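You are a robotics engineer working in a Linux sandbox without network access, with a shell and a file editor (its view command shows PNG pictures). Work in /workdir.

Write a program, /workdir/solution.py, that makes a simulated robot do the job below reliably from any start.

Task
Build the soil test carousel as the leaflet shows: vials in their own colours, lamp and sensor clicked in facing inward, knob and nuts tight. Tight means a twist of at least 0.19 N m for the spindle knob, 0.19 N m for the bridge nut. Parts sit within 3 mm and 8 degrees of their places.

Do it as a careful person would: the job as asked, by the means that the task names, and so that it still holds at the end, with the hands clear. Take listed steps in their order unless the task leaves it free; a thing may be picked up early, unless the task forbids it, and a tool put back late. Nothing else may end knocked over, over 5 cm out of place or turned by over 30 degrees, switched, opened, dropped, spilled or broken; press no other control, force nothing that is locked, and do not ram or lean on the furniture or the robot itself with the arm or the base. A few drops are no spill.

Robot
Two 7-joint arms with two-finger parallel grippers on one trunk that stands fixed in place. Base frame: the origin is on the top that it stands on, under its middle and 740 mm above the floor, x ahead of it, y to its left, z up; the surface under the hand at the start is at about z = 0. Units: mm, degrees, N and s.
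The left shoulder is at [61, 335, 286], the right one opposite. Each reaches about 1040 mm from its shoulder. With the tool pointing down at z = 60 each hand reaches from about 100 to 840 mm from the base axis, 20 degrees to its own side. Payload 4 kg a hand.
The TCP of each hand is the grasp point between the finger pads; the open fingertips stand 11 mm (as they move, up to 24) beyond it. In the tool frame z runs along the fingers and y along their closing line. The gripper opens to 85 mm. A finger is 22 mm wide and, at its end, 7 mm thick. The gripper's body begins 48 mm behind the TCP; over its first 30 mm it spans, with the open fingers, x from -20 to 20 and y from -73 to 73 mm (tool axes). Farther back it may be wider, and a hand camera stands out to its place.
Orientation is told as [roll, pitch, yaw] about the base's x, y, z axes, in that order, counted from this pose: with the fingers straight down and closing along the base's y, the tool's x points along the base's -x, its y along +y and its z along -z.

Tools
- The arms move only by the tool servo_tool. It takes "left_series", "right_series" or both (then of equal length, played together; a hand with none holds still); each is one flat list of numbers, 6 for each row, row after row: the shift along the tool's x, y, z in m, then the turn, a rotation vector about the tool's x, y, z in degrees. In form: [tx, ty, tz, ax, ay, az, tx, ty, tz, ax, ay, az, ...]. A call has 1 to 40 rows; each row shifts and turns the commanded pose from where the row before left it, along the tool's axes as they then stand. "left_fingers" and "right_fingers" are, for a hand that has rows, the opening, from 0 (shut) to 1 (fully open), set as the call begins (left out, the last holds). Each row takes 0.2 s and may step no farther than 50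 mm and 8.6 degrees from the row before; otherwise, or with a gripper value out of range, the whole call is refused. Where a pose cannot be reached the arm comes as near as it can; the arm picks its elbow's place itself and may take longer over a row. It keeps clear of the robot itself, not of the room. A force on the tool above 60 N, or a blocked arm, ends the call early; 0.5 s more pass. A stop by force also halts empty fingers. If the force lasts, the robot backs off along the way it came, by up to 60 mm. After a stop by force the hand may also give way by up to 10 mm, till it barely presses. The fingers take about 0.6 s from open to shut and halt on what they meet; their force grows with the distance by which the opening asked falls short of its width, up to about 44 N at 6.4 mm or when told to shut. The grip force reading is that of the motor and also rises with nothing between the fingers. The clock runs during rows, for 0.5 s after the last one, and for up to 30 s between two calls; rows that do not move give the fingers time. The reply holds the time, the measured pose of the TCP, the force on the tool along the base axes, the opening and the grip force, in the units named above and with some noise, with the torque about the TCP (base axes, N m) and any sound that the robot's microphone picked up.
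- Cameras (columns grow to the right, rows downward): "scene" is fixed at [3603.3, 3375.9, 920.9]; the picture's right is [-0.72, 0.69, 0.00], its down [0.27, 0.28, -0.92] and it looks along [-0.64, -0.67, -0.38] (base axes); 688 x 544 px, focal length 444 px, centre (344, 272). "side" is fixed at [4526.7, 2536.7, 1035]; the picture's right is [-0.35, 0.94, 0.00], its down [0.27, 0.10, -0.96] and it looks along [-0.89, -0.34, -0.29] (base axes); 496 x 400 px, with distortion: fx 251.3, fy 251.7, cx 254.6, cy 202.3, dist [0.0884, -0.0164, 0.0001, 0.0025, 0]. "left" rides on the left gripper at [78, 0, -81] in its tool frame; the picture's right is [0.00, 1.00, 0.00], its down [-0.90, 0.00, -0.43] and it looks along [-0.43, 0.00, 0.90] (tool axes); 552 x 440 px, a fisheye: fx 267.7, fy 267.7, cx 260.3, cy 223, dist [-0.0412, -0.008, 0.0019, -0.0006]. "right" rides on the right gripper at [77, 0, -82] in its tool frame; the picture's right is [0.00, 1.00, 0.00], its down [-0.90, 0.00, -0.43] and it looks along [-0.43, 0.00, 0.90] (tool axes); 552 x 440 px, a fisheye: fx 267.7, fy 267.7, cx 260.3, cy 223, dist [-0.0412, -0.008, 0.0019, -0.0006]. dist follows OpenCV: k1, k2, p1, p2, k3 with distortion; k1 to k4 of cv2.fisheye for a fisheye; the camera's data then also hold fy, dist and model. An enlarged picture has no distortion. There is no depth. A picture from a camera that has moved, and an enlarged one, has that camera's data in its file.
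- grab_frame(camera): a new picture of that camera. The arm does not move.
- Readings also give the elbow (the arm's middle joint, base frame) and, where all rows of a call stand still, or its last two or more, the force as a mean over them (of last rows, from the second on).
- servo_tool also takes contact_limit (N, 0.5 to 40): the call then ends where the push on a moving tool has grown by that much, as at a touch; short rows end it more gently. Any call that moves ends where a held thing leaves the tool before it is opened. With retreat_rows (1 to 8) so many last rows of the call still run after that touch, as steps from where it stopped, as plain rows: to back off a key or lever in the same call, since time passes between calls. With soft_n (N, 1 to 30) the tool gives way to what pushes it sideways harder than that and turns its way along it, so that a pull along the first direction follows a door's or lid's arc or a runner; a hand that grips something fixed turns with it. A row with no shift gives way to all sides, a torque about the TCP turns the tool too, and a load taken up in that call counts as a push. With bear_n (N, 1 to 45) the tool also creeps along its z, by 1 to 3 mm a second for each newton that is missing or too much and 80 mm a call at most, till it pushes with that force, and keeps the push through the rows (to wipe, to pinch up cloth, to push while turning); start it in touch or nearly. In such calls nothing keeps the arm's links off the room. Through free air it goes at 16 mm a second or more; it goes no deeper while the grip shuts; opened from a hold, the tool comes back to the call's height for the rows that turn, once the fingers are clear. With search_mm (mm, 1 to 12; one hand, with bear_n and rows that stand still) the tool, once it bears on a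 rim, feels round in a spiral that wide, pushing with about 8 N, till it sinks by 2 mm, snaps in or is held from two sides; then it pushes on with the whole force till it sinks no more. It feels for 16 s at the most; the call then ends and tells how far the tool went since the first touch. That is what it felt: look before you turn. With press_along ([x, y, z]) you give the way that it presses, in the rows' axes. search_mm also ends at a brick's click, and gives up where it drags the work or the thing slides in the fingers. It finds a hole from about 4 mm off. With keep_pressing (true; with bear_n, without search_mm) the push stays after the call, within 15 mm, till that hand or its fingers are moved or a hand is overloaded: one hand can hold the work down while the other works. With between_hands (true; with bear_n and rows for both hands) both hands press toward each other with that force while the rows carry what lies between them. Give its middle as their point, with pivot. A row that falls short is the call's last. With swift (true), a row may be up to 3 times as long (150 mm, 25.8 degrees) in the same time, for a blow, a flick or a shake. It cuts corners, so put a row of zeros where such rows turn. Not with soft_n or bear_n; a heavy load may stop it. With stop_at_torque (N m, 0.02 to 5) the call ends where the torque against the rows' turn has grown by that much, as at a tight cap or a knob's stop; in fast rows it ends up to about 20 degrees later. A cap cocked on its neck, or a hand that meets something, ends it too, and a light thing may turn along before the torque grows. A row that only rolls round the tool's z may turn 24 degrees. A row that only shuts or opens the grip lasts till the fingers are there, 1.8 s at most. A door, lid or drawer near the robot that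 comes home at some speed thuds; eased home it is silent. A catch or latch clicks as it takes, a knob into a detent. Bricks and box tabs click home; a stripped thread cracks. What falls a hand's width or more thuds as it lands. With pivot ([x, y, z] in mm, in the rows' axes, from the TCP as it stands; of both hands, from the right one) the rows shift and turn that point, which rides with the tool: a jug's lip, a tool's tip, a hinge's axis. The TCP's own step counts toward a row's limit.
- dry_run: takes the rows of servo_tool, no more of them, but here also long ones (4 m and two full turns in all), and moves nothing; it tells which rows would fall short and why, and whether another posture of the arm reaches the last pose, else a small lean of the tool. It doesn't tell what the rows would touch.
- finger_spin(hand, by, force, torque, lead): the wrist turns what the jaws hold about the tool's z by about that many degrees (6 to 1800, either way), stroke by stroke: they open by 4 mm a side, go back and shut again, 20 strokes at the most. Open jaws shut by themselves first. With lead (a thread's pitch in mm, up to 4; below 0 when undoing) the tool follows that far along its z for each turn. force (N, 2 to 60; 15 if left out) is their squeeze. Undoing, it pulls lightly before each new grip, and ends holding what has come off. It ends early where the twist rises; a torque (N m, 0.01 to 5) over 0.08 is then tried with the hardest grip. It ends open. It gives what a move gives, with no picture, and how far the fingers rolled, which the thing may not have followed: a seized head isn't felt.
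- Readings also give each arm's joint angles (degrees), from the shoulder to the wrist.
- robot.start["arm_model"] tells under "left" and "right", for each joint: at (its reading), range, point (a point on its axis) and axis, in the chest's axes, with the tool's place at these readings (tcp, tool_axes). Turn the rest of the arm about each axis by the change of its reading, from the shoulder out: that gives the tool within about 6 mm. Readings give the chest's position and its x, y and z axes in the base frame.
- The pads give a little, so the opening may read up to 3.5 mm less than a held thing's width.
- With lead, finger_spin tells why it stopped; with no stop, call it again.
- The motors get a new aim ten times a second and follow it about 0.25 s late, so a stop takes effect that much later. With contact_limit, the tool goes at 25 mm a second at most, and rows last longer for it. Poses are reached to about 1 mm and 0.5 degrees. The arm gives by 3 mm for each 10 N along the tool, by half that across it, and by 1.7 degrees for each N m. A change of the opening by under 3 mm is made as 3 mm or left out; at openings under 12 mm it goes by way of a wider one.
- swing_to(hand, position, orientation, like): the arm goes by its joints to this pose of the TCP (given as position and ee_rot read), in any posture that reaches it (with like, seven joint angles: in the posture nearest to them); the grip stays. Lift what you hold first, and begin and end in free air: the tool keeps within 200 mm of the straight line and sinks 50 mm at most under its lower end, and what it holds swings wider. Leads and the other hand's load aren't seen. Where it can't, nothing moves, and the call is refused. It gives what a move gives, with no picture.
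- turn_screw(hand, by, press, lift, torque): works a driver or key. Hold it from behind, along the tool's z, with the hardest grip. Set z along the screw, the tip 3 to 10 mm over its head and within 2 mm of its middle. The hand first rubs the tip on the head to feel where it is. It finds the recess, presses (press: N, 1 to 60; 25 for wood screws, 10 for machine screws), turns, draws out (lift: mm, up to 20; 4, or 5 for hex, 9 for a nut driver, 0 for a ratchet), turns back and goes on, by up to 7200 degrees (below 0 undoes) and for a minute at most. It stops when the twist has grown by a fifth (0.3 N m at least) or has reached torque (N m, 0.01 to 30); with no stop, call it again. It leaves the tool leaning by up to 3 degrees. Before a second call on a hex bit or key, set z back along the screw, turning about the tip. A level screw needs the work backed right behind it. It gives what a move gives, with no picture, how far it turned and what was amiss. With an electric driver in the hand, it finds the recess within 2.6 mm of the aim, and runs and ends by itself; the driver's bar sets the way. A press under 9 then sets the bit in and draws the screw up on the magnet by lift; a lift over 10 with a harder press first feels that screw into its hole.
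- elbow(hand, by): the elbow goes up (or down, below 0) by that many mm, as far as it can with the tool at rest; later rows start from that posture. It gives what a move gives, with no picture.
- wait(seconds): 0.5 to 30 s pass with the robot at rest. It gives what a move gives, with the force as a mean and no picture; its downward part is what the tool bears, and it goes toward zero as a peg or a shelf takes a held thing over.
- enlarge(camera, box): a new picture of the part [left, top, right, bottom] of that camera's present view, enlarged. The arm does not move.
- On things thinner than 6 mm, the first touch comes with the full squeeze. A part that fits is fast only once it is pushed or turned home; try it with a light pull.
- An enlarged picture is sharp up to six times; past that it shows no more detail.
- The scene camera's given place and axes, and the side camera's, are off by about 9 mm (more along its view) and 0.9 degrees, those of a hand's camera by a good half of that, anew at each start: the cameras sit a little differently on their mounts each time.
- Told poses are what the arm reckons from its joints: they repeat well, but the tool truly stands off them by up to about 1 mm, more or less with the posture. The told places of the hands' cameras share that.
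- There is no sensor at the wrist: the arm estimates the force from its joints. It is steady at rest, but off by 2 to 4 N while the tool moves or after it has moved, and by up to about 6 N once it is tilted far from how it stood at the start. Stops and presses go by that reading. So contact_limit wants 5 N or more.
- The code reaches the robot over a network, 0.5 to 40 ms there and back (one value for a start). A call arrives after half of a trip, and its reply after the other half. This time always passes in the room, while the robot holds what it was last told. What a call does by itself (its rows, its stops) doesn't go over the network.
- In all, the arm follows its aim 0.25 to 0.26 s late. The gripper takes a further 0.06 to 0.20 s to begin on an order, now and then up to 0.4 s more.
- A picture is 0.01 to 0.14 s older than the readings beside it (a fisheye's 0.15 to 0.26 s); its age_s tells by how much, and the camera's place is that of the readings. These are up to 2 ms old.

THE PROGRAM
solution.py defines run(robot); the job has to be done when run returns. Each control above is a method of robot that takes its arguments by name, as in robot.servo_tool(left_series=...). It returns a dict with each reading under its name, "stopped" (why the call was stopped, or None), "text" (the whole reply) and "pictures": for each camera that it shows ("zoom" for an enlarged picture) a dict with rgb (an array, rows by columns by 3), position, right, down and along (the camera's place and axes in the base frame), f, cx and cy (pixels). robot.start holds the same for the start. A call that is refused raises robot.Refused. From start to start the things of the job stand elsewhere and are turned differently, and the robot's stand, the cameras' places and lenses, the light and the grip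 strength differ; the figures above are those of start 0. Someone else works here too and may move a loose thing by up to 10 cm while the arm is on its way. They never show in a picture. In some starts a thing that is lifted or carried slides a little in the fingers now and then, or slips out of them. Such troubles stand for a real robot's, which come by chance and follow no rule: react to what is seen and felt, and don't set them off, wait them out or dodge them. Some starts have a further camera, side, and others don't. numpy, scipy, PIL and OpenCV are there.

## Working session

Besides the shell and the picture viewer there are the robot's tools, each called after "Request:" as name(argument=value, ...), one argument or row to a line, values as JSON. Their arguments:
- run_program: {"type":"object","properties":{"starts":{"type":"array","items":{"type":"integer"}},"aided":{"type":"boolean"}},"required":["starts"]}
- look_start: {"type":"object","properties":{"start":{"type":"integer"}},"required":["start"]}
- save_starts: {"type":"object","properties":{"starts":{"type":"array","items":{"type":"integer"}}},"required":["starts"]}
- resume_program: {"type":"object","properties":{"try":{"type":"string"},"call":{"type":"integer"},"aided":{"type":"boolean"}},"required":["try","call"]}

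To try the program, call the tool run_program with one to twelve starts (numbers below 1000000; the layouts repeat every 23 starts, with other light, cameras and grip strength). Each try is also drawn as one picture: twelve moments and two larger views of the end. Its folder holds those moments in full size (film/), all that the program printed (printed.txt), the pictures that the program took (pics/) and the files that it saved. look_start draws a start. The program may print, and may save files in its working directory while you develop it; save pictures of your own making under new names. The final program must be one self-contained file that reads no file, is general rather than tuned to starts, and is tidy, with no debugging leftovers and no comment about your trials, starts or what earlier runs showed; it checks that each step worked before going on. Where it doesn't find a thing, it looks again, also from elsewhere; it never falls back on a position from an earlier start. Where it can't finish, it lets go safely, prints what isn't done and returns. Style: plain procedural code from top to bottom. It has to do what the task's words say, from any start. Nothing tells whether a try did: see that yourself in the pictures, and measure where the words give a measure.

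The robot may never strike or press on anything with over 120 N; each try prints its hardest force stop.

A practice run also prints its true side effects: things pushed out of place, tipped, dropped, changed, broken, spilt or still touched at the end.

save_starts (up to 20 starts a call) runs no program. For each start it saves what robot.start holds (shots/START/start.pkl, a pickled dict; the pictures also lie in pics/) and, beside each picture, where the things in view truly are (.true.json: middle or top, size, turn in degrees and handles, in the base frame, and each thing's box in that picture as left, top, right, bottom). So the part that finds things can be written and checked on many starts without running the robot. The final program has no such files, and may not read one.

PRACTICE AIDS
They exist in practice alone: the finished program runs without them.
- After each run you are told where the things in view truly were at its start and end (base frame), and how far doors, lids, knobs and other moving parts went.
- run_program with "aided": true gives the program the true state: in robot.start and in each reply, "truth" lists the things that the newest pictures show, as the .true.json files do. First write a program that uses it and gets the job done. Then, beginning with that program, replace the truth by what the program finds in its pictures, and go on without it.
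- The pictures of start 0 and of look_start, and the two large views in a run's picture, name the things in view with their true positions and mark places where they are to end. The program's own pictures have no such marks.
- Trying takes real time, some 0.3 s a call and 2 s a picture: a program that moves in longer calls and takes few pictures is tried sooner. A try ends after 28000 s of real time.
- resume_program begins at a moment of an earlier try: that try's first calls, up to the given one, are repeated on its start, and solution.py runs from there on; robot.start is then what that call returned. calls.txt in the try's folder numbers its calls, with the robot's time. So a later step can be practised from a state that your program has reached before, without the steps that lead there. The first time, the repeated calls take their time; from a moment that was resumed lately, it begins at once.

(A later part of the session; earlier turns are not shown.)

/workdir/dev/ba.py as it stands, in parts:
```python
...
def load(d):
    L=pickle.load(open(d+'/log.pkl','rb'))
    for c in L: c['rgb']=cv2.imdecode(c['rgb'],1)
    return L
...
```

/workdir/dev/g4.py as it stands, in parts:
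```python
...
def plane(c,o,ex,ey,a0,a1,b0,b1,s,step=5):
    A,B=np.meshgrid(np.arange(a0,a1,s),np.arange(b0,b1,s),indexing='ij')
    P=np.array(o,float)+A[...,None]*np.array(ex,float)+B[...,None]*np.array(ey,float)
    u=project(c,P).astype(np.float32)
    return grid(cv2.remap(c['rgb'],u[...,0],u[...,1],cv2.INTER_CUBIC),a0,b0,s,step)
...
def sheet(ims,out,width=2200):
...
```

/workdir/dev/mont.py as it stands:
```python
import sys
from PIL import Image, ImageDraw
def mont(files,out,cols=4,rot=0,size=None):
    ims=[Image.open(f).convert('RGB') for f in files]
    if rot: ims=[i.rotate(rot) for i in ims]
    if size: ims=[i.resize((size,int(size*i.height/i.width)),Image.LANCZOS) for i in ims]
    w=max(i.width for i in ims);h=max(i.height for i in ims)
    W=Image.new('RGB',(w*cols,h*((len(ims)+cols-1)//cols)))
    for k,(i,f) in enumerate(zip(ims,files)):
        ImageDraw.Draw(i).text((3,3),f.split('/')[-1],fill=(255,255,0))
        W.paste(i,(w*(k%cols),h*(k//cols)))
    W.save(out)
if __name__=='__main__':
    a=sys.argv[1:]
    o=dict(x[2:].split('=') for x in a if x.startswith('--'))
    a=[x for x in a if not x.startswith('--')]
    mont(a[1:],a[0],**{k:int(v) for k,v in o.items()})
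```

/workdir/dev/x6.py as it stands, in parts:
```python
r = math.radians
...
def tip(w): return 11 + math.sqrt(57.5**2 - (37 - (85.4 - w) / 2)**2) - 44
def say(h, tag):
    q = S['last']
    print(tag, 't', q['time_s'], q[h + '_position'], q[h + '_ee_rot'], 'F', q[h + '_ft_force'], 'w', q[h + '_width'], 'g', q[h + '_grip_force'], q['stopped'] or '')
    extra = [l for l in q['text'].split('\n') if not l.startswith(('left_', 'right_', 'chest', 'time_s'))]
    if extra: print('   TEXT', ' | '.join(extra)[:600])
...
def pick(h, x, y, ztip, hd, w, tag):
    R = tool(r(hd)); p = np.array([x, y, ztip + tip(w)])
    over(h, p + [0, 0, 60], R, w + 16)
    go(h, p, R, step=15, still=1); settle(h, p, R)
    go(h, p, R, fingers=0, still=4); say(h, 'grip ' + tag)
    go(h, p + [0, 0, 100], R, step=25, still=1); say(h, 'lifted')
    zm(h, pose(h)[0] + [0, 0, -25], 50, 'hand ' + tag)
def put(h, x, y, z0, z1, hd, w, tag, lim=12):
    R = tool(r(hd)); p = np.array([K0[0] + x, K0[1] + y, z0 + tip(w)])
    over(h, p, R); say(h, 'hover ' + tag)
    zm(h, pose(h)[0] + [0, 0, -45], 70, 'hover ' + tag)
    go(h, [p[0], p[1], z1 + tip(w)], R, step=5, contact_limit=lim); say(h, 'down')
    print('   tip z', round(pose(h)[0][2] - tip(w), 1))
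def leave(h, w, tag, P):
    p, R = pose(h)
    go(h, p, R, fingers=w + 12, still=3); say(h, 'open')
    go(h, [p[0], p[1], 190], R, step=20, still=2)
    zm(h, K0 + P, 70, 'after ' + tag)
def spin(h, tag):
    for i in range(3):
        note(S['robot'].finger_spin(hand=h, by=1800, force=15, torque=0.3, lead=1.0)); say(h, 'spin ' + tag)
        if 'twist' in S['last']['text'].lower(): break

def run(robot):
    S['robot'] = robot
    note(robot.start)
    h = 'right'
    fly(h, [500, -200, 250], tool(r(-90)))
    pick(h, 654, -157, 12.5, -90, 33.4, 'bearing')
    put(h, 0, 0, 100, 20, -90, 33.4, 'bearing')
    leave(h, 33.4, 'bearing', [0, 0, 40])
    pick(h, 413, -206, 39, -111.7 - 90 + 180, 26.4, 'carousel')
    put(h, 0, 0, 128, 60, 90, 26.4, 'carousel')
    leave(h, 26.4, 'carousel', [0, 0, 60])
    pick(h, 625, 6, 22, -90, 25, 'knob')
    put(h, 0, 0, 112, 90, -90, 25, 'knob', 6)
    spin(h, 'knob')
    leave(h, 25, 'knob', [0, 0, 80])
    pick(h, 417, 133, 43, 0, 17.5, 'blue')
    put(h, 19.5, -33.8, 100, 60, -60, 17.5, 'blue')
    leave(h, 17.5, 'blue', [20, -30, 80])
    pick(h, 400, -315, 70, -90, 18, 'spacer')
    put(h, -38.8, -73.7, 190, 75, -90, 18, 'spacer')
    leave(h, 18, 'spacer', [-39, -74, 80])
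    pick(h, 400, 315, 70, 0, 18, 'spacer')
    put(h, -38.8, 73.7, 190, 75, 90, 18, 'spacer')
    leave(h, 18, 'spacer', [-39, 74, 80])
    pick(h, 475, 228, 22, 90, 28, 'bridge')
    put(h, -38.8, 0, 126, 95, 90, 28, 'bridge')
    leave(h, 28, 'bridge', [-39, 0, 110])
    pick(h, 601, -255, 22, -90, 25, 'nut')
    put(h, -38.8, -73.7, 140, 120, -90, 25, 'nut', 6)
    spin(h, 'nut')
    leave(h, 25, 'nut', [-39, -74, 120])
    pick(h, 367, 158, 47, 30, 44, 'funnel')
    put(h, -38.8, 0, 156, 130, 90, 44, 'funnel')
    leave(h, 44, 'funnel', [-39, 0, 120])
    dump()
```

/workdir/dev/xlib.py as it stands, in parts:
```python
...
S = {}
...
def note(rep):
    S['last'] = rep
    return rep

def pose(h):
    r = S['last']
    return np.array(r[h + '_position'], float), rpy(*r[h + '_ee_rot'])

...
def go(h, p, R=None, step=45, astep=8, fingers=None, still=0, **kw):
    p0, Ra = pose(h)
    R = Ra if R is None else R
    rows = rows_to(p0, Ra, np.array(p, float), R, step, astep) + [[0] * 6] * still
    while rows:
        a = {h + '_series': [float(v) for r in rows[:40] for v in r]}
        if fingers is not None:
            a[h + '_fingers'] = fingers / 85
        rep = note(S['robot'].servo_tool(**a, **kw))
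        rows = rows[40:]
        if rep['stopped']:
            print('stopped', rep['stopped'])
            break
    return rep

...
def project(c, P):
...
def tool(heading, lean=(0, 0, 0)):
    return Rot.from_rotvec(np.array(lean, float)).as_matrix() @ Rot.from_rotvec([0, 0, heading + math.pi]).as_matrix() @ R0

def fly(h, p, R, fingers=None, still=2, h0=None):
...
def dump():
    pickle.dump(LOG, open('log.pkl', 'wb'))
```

View /workdir/runs/009_start29/film.png

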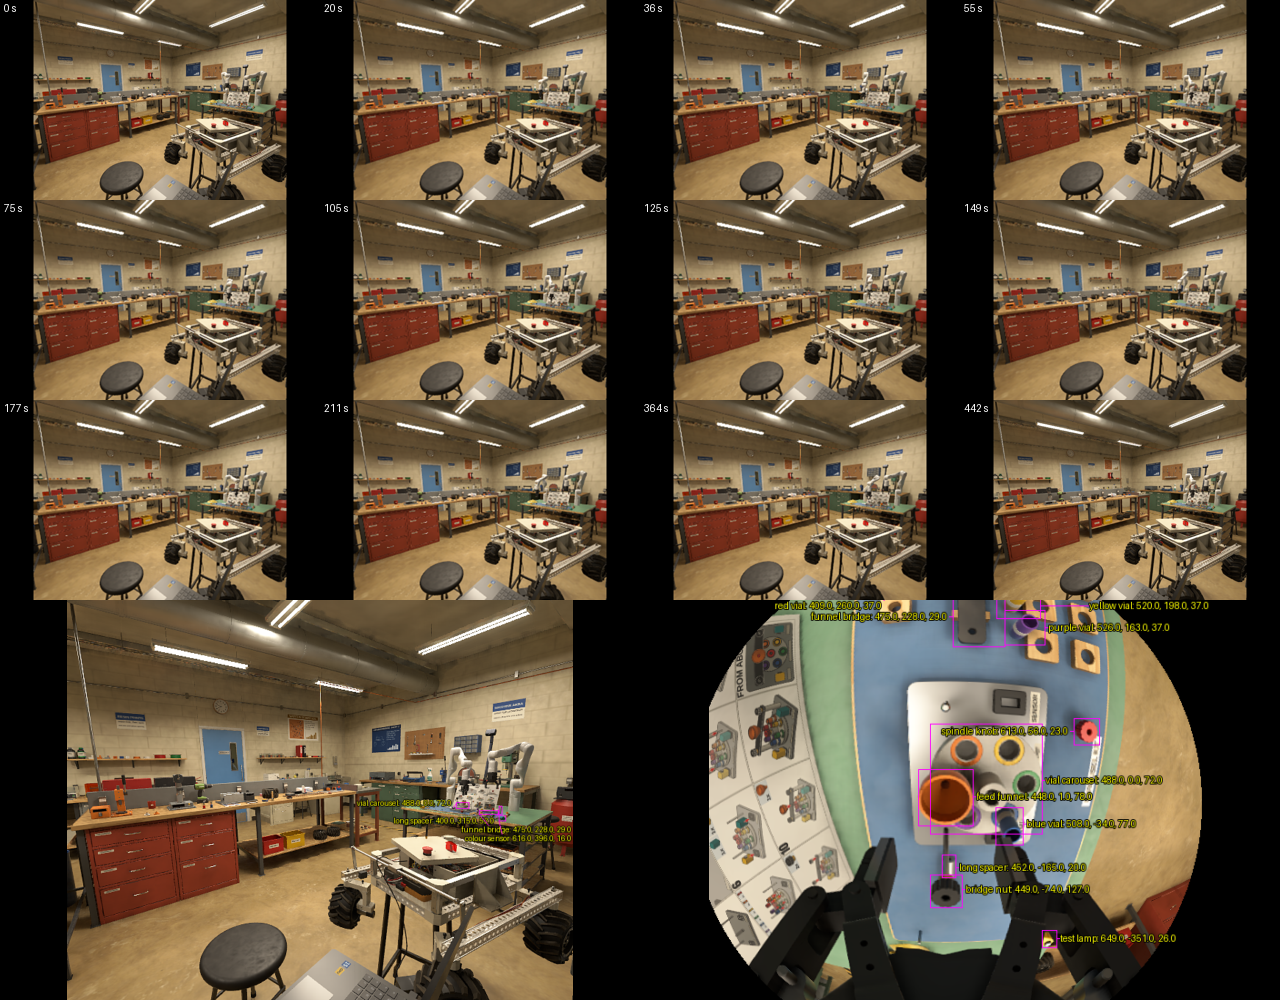

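```bash
cd /workdir; ls runs/009_start29/pics/*zoom.png | wc -l; python3 dev/mont.py pics/m.png $(ls runs/009_start29/pics/*zoom.png | head -15) --rot=180 --cols=5; grep -v "joints allow a turn about the tool's z of: [^|]*$" runs/009_start29/printed.txt | cut -c1-150 | sed -n 53,64p
```

```text
27
   tip z 124.5
open t 185.0 [448.2, 74.5, 148.8] [-0.3, 0.0, -90.0] F [1.9, 0.0, 1.0] w 30.0 g 0.1 
grip bridge t 195.3 [466.7, 176.3, 199.5] [1.3, 2.6, -90.2] F [-5.0, -13.6, 2.3] w 0.0 g 32.6 
lifted t 196.0 [466.7, 176.3, 199.6] [1.3, 2.6, -90.2] F [-5.0, -13.6, 2.2] w 0.0 g 32.1 
hover bridge t 199.4 [448.6, -0.1, 149.7] [-0.4, -0.2, -90.1] F [1.7, -2.5, 1.6] w 0.0 g 32.4 
down t 201.4 [448.8, -0.5, 119.3] [0.2, -0.2, -90.1] F [1.6, -2.1, 1.3] w 0.0 g 31.9 
   tip z 95.4
open t 203.1 [448.8, -0.5, 119.2] [0.2, -0.2, -90.1] F [1.4, -2.2, 1.2] w 40.0 g 0.1 
grip nut t 220.8 [600.5, -255.1, 46.8] [0.1, -0.1, 90.0] F [0.9, -0.7, 3.4] w 25.5 g 40.1 
lifted t 222.3 [601.4, -253.8, 146.0] [0.1, -0.1, 90.0] F [0.6, -1.1, -1.6] w 25.5 g 39.8 
hover nut t 228.9 [448.6, -73.2, 164.0] [0.1, 0.0, 90.0] F [0.2, -0.9, 1.0] w 25.5 g 39.5 
stopped stopped in row 3 (right hand): the force on the tool changed by as much as was asked; the commanded pose now lies on the row's line, as far al
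```

View /workdir/pics/m.png

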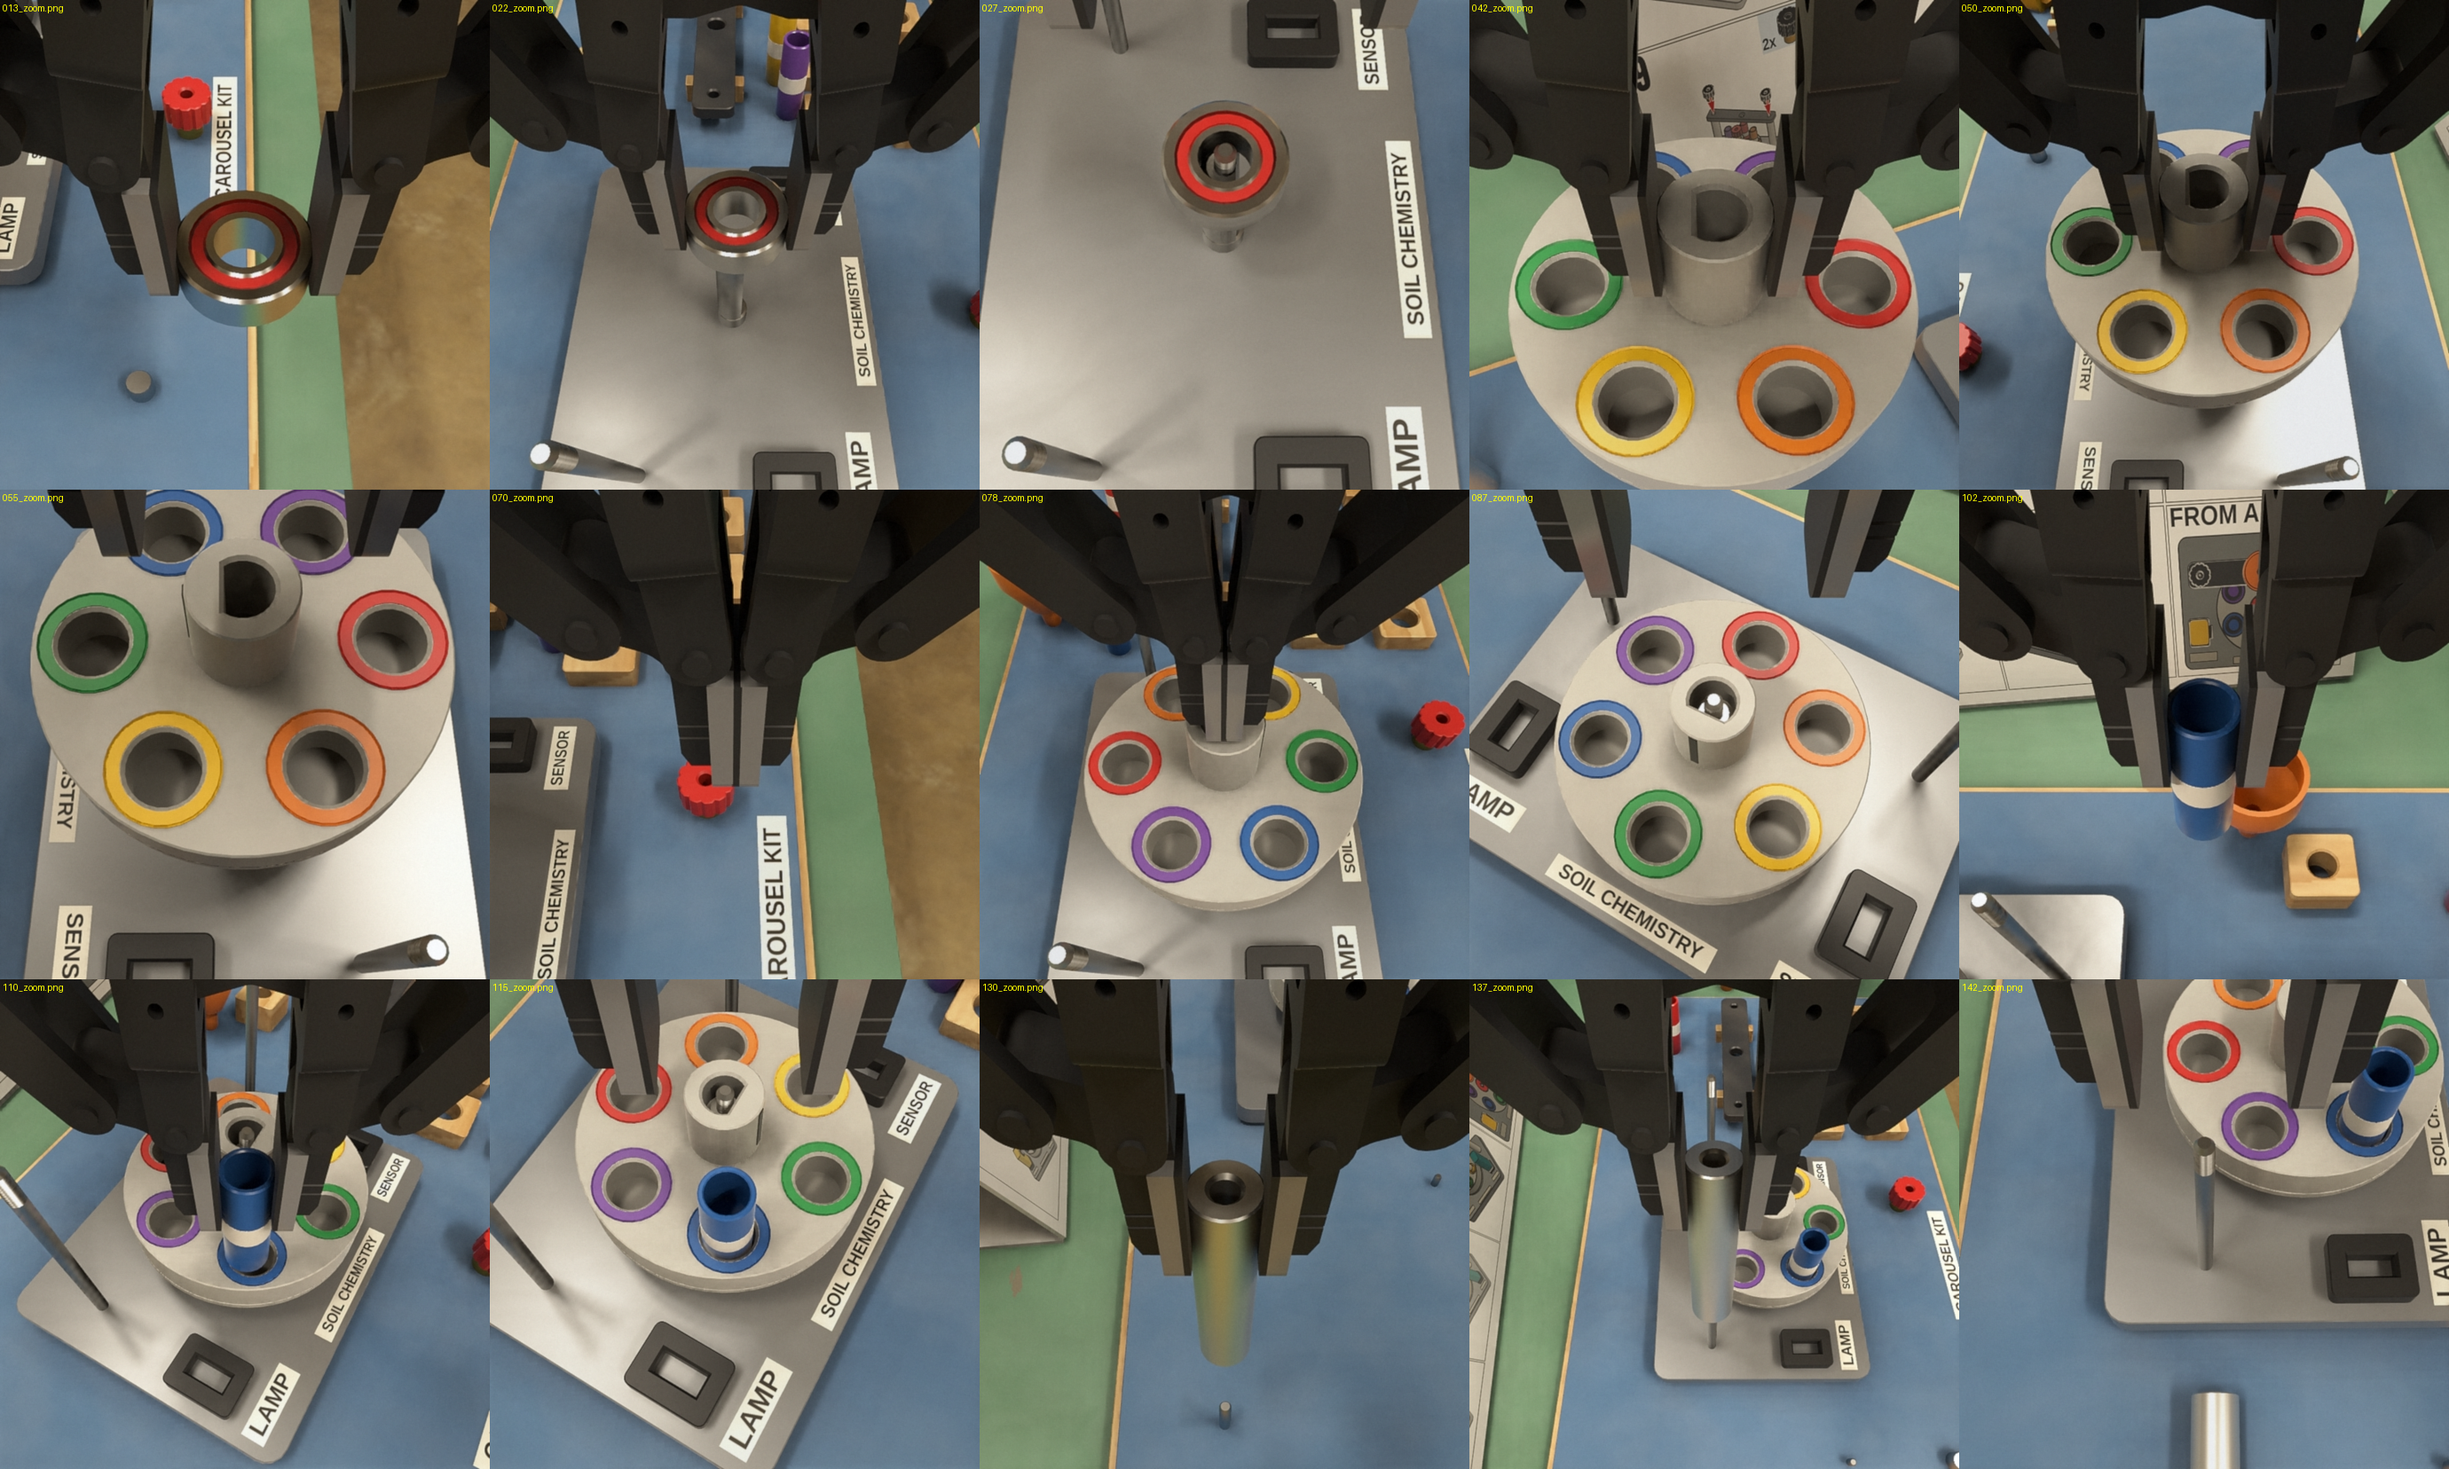

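```bash
cd /workdir; cat > dev/g8.py <<'E'
from g4 import *
L=[fix(c,m29) for c in load('runs/009_start29')]
def circ(im,c,o,R,r,col=(255,0,0),s=2):
    a=np.linspace(0,2*np.pi,60)
    P=o+r*(np.cos(a)[:,None]*R[:,0]+np.sin(a)[:,None]*R[:,1])
    for u in project(c,P): cv2.circle(im,tuple(np.round((u+0.5)*s-0.5).astype(int)),1,col,-1)
ims=[]
for i in (12,13,1):
    c=L[i]; im=cv2.resize(c['rgb'],None,fx=2,fy=2,interpolation=cv2.INTER_CUBIC)
    p,R=c['pose']
    if i>1:
        circ(im,c,p+R[:,2]*2.8,R,9); circ(im,c,p+R[:,2]*83.8,R,9)
        for z in (26,124): circ(im,c,np.array([448.7,-73.7,z]),np.eye(3),2.95,(0,255,0))
    else:
        circ(im,c,p+R[:,2]*13.9,R,16.7)
        for z in (26,36,83.5): circ(im,c,np.array([487.5,0,z]),np.eye(3),6.85,(0,255,0))
    ims.append(im[250:1000,300:800])
sheet(ims,'pics/m.png',1500)
E
python3 dev/g8.py
```

```text
(no output)
```

View /workdir/pics/m.png

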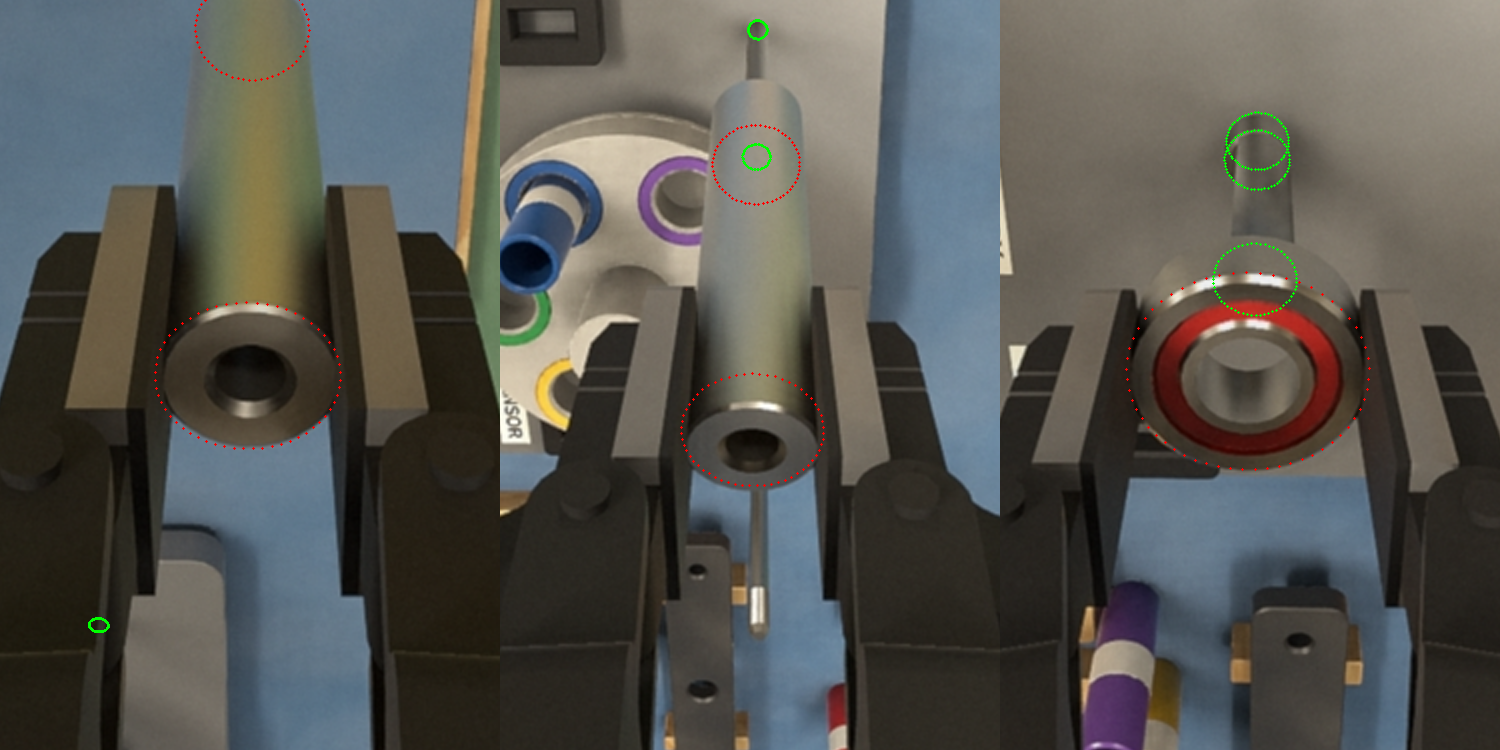

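```bash
cd /workdir; python3 - <<'E'
s=open('dev/x6.py').read()
s=s[:s.index('def run(')]
s=s.replace("""    print('   tip z', round(pose(h)[0][2] - tip(w), 1))
""","""    print('   tip z', round(pose(h)[0][2] - tip(w), 1))
def bear(h, w, n, search=None, rows=5):
    kw = {'search_mm': search} if search else {}
    note(S['robot'].servo_tool(**{h + '_series': [0.0] * 6 * rows}, bear_n=n, **kw)); say(h, 'bear %s %s tip %.1f' % (n, search, pose(h)[0][2] - tip(w)))
""")
s=s.replace("if not l.startswith(('left_',","if 'joints allow' not in l and not l.startswith(('stopped', 'left_',").replace("q['stopped'] or '')","(q['stopped'] or '')[:70])")
s+='''
def run(robot):
    S['robot'] = robot
    note(robot.start)
    h = 'right'
    fly(h, [500, -200, 250], tool(r(-90)))
    pick(h, 654, -157, 12.5, -90, 33.4, 'bearing')
    put(h, 0, 1, 100, 20, -90, 33.4, 'bearing')
    bear(h, 33.4, 15, 3)
    bear(h, 33.4, 15, rows=15)
    bear(h, 33.4, 30, rows=10)
    bear(h, 33.4, 45, rows=10)
    leave(h, 33.4, 'bearing', [0, 0, 40])
    pick(h, 413, -206, 39, -111.7 - 90 + 180, 26.4, 'carousel')
    put(h, 1, 0, 128, 60, 90, 26.4, 'carousel')
    bear(h, 26.4, 15, 3)
    bear(h, 26.4, 25, rows=10)
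    leave(h, 26.4, 'carousel', [0, 0, 60])
    pick(h, 625, 6, 22, -90, 25, 'knob')
    put(h, 0, 1, 112, 90, -90, 25, 'knob', 6)
    bear(h, 25, 8, rows=6)
    spin(h, 'knob')
    leave(h, 25, 'knob', [0, 0, 80])
    pick(h, 417, 133, 43, 0, 17.5, 'blue')
    put(h, 19.5 + 1.5, -33.8, 100, 60, -60, 17.5, 'blue')
    bear(h, 17.5, 10, 3)
    leave(h, 17.5, 'blue', [20, -30, 80])
    pick(h, 400, -315, 70, -90, 18, 'spacer')
    put(h, -38.8 + 1.5, -73.7, 190, 75, -90, 18, 'spacer')
    bear(h, 18, 10, 3)
    leave(h, 18, 'spacer', [-39, -74, 80])
    fly(h, [400, -300, 300], tool(r(-90)))
    h = 'left'
    fly(h, [450, 300, 250], tool(r(90)))
    pick(h, 400, 315, 70, 90, 18, 'spacer')
    put(h, -38.8, 73.7, 190, 75, 90, 18, 'spacer')
    bear(h, 18, 10, 3)
    leave(h, 18, 'spacer', [-39, 74, 80])
    pick(h, 475, 228, 22, 90, 28, 'bridge')
    put(h, -38.8, 0, 126, 95, 90, 28, 'bridge')
    bear(h, 28, 10, 3)
    leave(h, 28, 'bridge', [-39, 0, 110])
    fly(h, [400, 400, 300], tool(r(90)))
    h = 'right'
    pick(h, 601, -255, 22, -90, 25, 'nut')
    put(h, -38.8, -73.7, 140, 120, -90, 25, 'nut', 6)
    spin(h, 'nut')
    leave(h, 25, 'nut', [-39, -74, 120])
    pick(h, 367, 158, 47, 30, 44, 'funnel')
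    put(h, -38.8, 0, 156, 130, 90, 44, 'funnel')
    bear(h, 44, 10, 3)
    leave(h, 44, 'funnel', [-39, 0, 120])
    dump()
    print('.' * 3000)
'''
open('dev/x7.py','w').write(s)
E
cat dev/xlib.py dev/x7.py | sed "s/print('stopped', rep\['stopped'\])/pass/" > solution.py
```

```text
(no output)
```

Request:
run_program(
  starts=[6],
  aided=true,
)

```text
start 6: the program ran to its end; ended at 711 s after 224 calls; force stops 0; side effects: none; picture: runs/010_start6/film.png
truly, at the start (base frame, mm): spindle bearing middle [654.0, -157.0, 17.0], turned 4.0 degrees; vial carousel middle [413.0, -206.0, 35.0], turned -21.0 degrees; red vial middle [409.0, 260.0, 37.0], turned 157.0 degrees; orange vial middle [470.0, 394.0, 26.0], turned -177.0 degrees; yellow vial middle [520.0, 198.0, 37.0], turned 92.0 degrees; green vial middle [580.0, 318.0, 37.0], turned -115.0 degrees; blue vial middle [417.0, 133.0, 37.0], turned 94.0 degrees; purple vial middle [526.0, 163.0, 37.0], turned -149.0 degrees; long spacer middle [400.0, -315.0, 52.0], turned 90.0 degrees; long spacer middle [400.0, 315.0, 52.0], turned 90.0 degrees; funnel bridge middle [475.0, 228.0, 29.0], turned 90.0 degrees; feed funnel middle [367.0, 158.0, 37.0], turned -178.0 degrees; spindle knob middle [625.0, 6.0, 23.0], turned -46.0 degrees; test lamp middle [649.0, -351.0, 26.0], turned -64.0 degrees; colour sensor middle [616.0, 396.0, 16.0], turned 136.0 degrees; bridge nut middle [601.0, -255.0, 23.0], turned -33.0 degrees
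truly, at the end (base frame, mm): spindle bearing middle [486.0, 2.0, 32.0], turned -1.0 degrees; vial carousel middle [487.0, 2.0, 62.0], turned 88.0 degrees; red vial middle [409.0, 260.0, 37.0], turned 157.0 degrees; orange vial middle [470.0, 394.0, 26.0], turned -177.0 degrees; yellow vial middle [520.0, 198.0, 37.0], turned 92.0 degrees; green vial middle [580.0, 318.0, 37.0], turned -115.0 degrees; blue vial middle [417.0, 133.0, 37.0], turned 94.0 degrees; purple vial middle [526.0, 163.0, 37.0], turned -149.0 degrees; long spacer middle [481.0, -108.0, 32.0], turned -170.0 degrees; long spacer middle [455.0, 113.0, 52.0], turned 89.0 degrees; funnel bridge middle [447.0, 2.0, 62.0], turned 90.0 degrees; feed funnel middle [447.0, 2.0, 76.0], turned -120.0 degrees; spindle knob middle [486.0, 2.0, 98.0], turned -124.0 degrees; test lamp middle [649.0, -351.0, 26.0], turned -64.0 degrees; colour sensor middle [616.0, 396.0, 16.0], turned 136.0 degrees; bridge nut middle [447.0, -72.0, 127.0], turned -129.0 degrees
.................................................................................................................................................................................................................................................................................................................................................................................................................................................................................................................................................................................................................................................................................................................................................................................................................................................................................................................................................................................................................................................................................................................................................................................................................................................................................................................................................................................................................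..................................................................................................................................................................................................................................................................................................................................................................................................................................................................................................................................................................................................................................................................................................................................................................................................................................................................................................................................................................................................................................................................................................................................................................................
```

```bash
cd /workdir; grep -v "^lifted\|^open\|^\.\.\." runs/010_start6/printed.txt | cut -c1-330
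```

```text
grip bearing t 19.9 [654.3, -156.9, 36.3] [0.3, 0.1, 90.3] F [-0.8, 2.3, 0.2] w 33.5 g 49.5 
hover bearing t 28.2 [487.8, 0.9, 124.1] [-0.4, 0.3, 90.1] F [-0.9, 1.5, 1.3] w 33.5 g 49.6 
down t 30.1 [487.5, 0.4, 105.7] [-0.4, 0.0, 89.7] F [2.5, 4.0, -0.5] w 33.5 g 50.0 stopped in row 7 (right hand): the force on the tool changed by as muc
   tip z 82.3
bear 15 3 tip 81.8 t 36.4 [486.2, -0.3, 105.2] [-1.6, -0.7, 89.5] F [0.6, 2.6, -1.2] w 33.5 g 50.1 stopped in row 5 (right hand): it sank and bears again, or is held fro
   TEXT the right tool went since the first touch: [-1.1, -0.8, -0.3]
bear 15 None tip 81.1 t 39.9 [486.8, 0.3, 104.5] [-1.7, -1.0, 89.5] F [-4.7, -1.7, 14.6] w 33.5 g 49.3 
bear 30 None tip 56.5 t 42.4 [487.1, 0.3, 79.9] [-1.6, -1.0, 89.5] F [-6.1, -3.1, 20.7] w 33.1 g 50.3 
bear 45 None tip 26.2 t 44.9 [487.7, 2.2, 49.6] [-1.2, -1.0, 89.7] F [-14.0, -9.1, 44.9] w 33.1 g 49.5 
grip carousel t 62.3 [413.1, -205.6, 63.6] [0.0, 0.2, 158.2] F [-0.4, -0.4, 2.1] w 26.6 g 50.0 
hover carousel t 72.0 [488.7, 0.2, 151.3] [-0.3, 0.0, -90.2] F [-0.4, 0.8, -1.1] w 26.6 g 49.7 
down t 75.3 [487.6, -0.5, 100.3] [-0.1, -0.3, -90.2] F [-4.0, 1.4, 1.7] w 26.6 g 49.7 stopped in row 13 (right hand): the force on the tool changed by as mu
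   tip z 76.3
bear 15 3 tip 75.6 t 82.4 [486.5, -1.4, 99.6] [1.1, 1.0, -90.6] F [-1.1, 0.1, 2.4] w 26.6 g 50.2 stopped in row 5 (right hand): it sank and bears again, or is held fro
   TEXT the right tool went since the first touch: [-1.1, -1.1, -0.8]
bear 25 None tip 67.2 t 84.9 [486.8, -0.6, 91.2] [1.0, 1.0, -90.7] F [-6.8, -4.9, 21.0] w 26.6 g 49.9 
grip knob t 104.3 [624.8, 6.1, 46.7] [-0.2, 0.1, 90.3] F [-0.4, 3.6, 1.3] w 25.2 g 49.7 
hover knob t 112.2 [487.2, 0.9, 136.1] [-0.2, -0.2, 90.0] F [-1.7, 0.8, -0.3] w 25.2 g 49.8 
down t 113.5 [487.3, -0.6, 127.1] [0.1, 0.2, 89.9] F [-1.3, 0.2, -2.7] w 25.2 g 49.7 stopped in row 4 (right hand): the force on the tool changed by as muc
   tip z 103.0
bear 8 None tip 103.0 t 115.2 [487.5, -0.2, 127.1] [-0.1, 0.1, 89.9] F [-4.0, -4.1, 8.3] w 25.2 g 49.5 
spin knob t 174.6 [487.1, -0.5, 126.4] [-0.6, -0.2, 19.8] F [0.0, 1.2, 0.7] w 37.4 g 0.1 
   TEXT fingers rolled: 790.0 | strokes: 5
spin knob t 246.2 [486.9, -0.9, 126.3] [0.3, 0.2, 19.6] F [-0.7, 0.4, -0.1] w 37.4 g 0.1 
   TEXT fingers rolled: 900.0 | strokes: 6
spin knob t 308.5 [487.4, -1.0, 126.5] [-0.6, 0.0, -170.6] F [0.0, 0.6, 0.8] w 37.4 g 0.1 the twist at the wrist rose to the torque asked for
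   TEXT fingers rolled: 541.0 | strokes: 6
grip blue t 320.4 [424.0, 118.3, 198.5] [-0.6, -0.2, -178.8] F [-0.8, -1.1, -0.9] w 0.0 g 40.1 
   TEXT right hand out of reach, approached as far as the arm can: row 1 (row 1: the arm would meet the other arm; short by 44.0 mm and 0.0 degrees)
   TEXT right hand out of reach, approached as far as the arm can: row 1 (row 1: the arm would meet the other arm; short by 18.0 mm and 1.0 degrees)
hover blue t 327.9 [508.2, -34.1, 124.8] [-0.1, 0.2, 120.2] F [-1.7, 1.1, -0.5] w 0.0 g 40.2 
down t 330.3 [508.1, -34.5, 84.2] [-0.1, 0.2, 120.2] F [0.4, 0.4, 1.7] w 0.0 g 40.4 
   tip z 59.8
bear 10 3 tip 56.9 t 347.6 [507.8, -34.7, 81.3] [-0.3, -0.1, 120.0] F [0.5, -0.4, 9.1] w 0.0 g 40.2 
   TEXT the right tool went since the first touch: [-0.2, -0.1, 0.0]
grip spacer t 360.7 [399.8, -315.2, 94.5] [0.0, 0.0, 90.0] F [-0.2, 2.8, -0.9] w 18.0 g 49.9 
hover spacer t 368.5 [450.3, -74.2, 215.1] [0.0, 0.1, 90.4] F [0.5, 1.6, -1.2] w 18.0 g 49.9 
down t 371.8 [454.7, -78.4, 160.4] [-0.7, 0.8, 89.9] F [1.3, 0.6, 0.0] w 18.0 g 50.5 stopped in row 14 (right hand): the force on the tool changed by as mu
   tip z 136.0
bear 10 3 tip 69.1 t 382.3 [454.7, -90.2, 93.5] [0.6, 1.3, 90.6] F [-2.6, -2.4, 0.7] w 18.0 g 49.8 stopped in row 5 (right hand): it sank and bears again, or is held fro
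   TEXT the right tool went since the first touch: [-1.9, -9.6, -56.0]
grip spacer t 402.4 [400.2, 315.0, 94.4] [-0.1, 0.2, -89.8] F [0.8, 0.3, 0.6] w 18.0 g 49.9 
hover spacer t 410.4 [448.7, 74.2, 215.2] [-0.1, 0.0, -90.1] F [1.1, 0.9, -1.0] w 18.0 g 49.6 
down t 413.5 [451.1, 79.3, 163.9] [0.1, 0.8, -89.9] F [0.5, 2.0, 1.0] w 18.0 g 49.2 stopped in row 13 (left hand): the force on the tool changed by as muc
   tip z 139.5
bear 10 3 tip 69.4 t 421.1 [454.7, 89.1, 93.8] [-0.5, 3.1, -89.9] F [0.2, 0.3, 1.0] w 18.0 g 49.6 stopped in row 5 (left hand): it sank and bears again, or is held from
   TEXT the left tool went since the first touch: [2.0, 6.5, -56.2]
grip bridge t 436.4 [475.1, 228.7, 45.8] [-0.3, 0.1, -89.8] F [2.1, 0.4, 1.6] w 28.1 g 49.6 
hover bridge t 444.8 [448.6, 0.1, 149.8] [0.1, 0.0, -90.3] F [1.4, 3.2, -1.1] w 28.1 g 49.9 
down t 446.7 [447.7, -0.3, 123.4] [0.5, 0.1, -89.8] F [-0.7, 3.8, 8.0] w 28.1 g 49.9 
   tip z 99.5
bear 10 3 tip 97.5 t 453.8 [447.7, 0.0, 121.4] [0.4, 0.1, -89.9] F [2.0, 1.8, -0.3] w 28.1 g 50.1 stopped in row 5 (left hand): it sank and bears again, or is held from
   TEXT the left tool went since the first touch: [-0.2, 0.3, -2.3]
grip nut t 474.2 [601.0, -254.6, 46.4] [-0.1, 0.2, 89.8] F [0.3, 1.7, -2.3] w 25.6 g 50.3 
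hover nut t 482.1 [449.4, -73.5, 164.0] [0.0, -0.1, 90.1] F [-0.4, 1.7, -1.3] w 25.6 g 49.3 
down t 483.2 [449.2, -73.4, 160.2] [0.0, -0.1, 90.1] F [0.3, 1.5, 0.7] w 25.6 g 49.6 stopped in row 3 (right hand): the force on the tool changed by as muc
   tip z 136.1
spin nut t 545.1 [446.7, -71.9, 160.9] [-0.3, -0.1, -0.1] F [-0.2, 2.3, 1.8] w 38.2 g 0.1 
   TEXT fingers rolled: 810.0 | strokes: 6
spin nut t 604.3 [446.4, -71.9, 160.8] [-0.4, 0.4, -0.5] F [1.2, 1.9, 1.2] w 38.2 g 0.1 
   TEXT fingers rolled: 720.0 | strokes: 5
spin nut t 675.8 [447.1, -71.8, 159.9] [0.7, 0.3, 51.2] F [1.1, 0.3, -1.5] w 38.2 g 0.1 the twist at the wrist rose to the torque asked for
   TEXT fingers rolled: 682.0 | strokes: 6
grip funnel t 690.9 [367.0, 158.0, 70.0] [-0.1, 0.1, -150.3] F [0.4, -0.8, 2.4] w 43.9 g 49.2 
hover funnel t 699.2 [448.3, -0.2, 178.0] [-0.1, 0.2, -89.9] F [1.4, 0.2, -0.8] w 43.9 g 49.4 
down t 700.9 [449.0, -0.1, 151.2] [-0.1, 0.2, -89.9] F [-0.8, 0.1, 1.6] w 43.9 g 49.5 
   tip z 129.1
bear 10 3 tip 102.6 t 708.3 [443.0, 0.9, 124.7] [2.0, 0.0, -90.4] F [0.2, 0.8, -0.4] w 43.9 g 48.9 stopped in row 5 (right hand): it sank and bears again, or is held fro
   TEXT the right tool went since the first touch: [-6.7, 0.7, -6.7]
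```

```bash
cd /workdir; cat > dev/g8.py <<'E'
from g4 import *
L=load('runs/010_start6')
ims=[]
for c in L:
    if c['hand']=='right' and c['tag'] in('hover bearing','after bearing','after carousel','hover knob','after knob','after nut'):
        c=fix(c,m6)
        ims.append(plane(c,[487.5,0,26],[1,0,0],[0,1,0],-100,100,-110,110,0.33,20))
sheet(ims,'pics/m.png',2010)
E
python3 dev/g8.py
```

```text
(no output)
```

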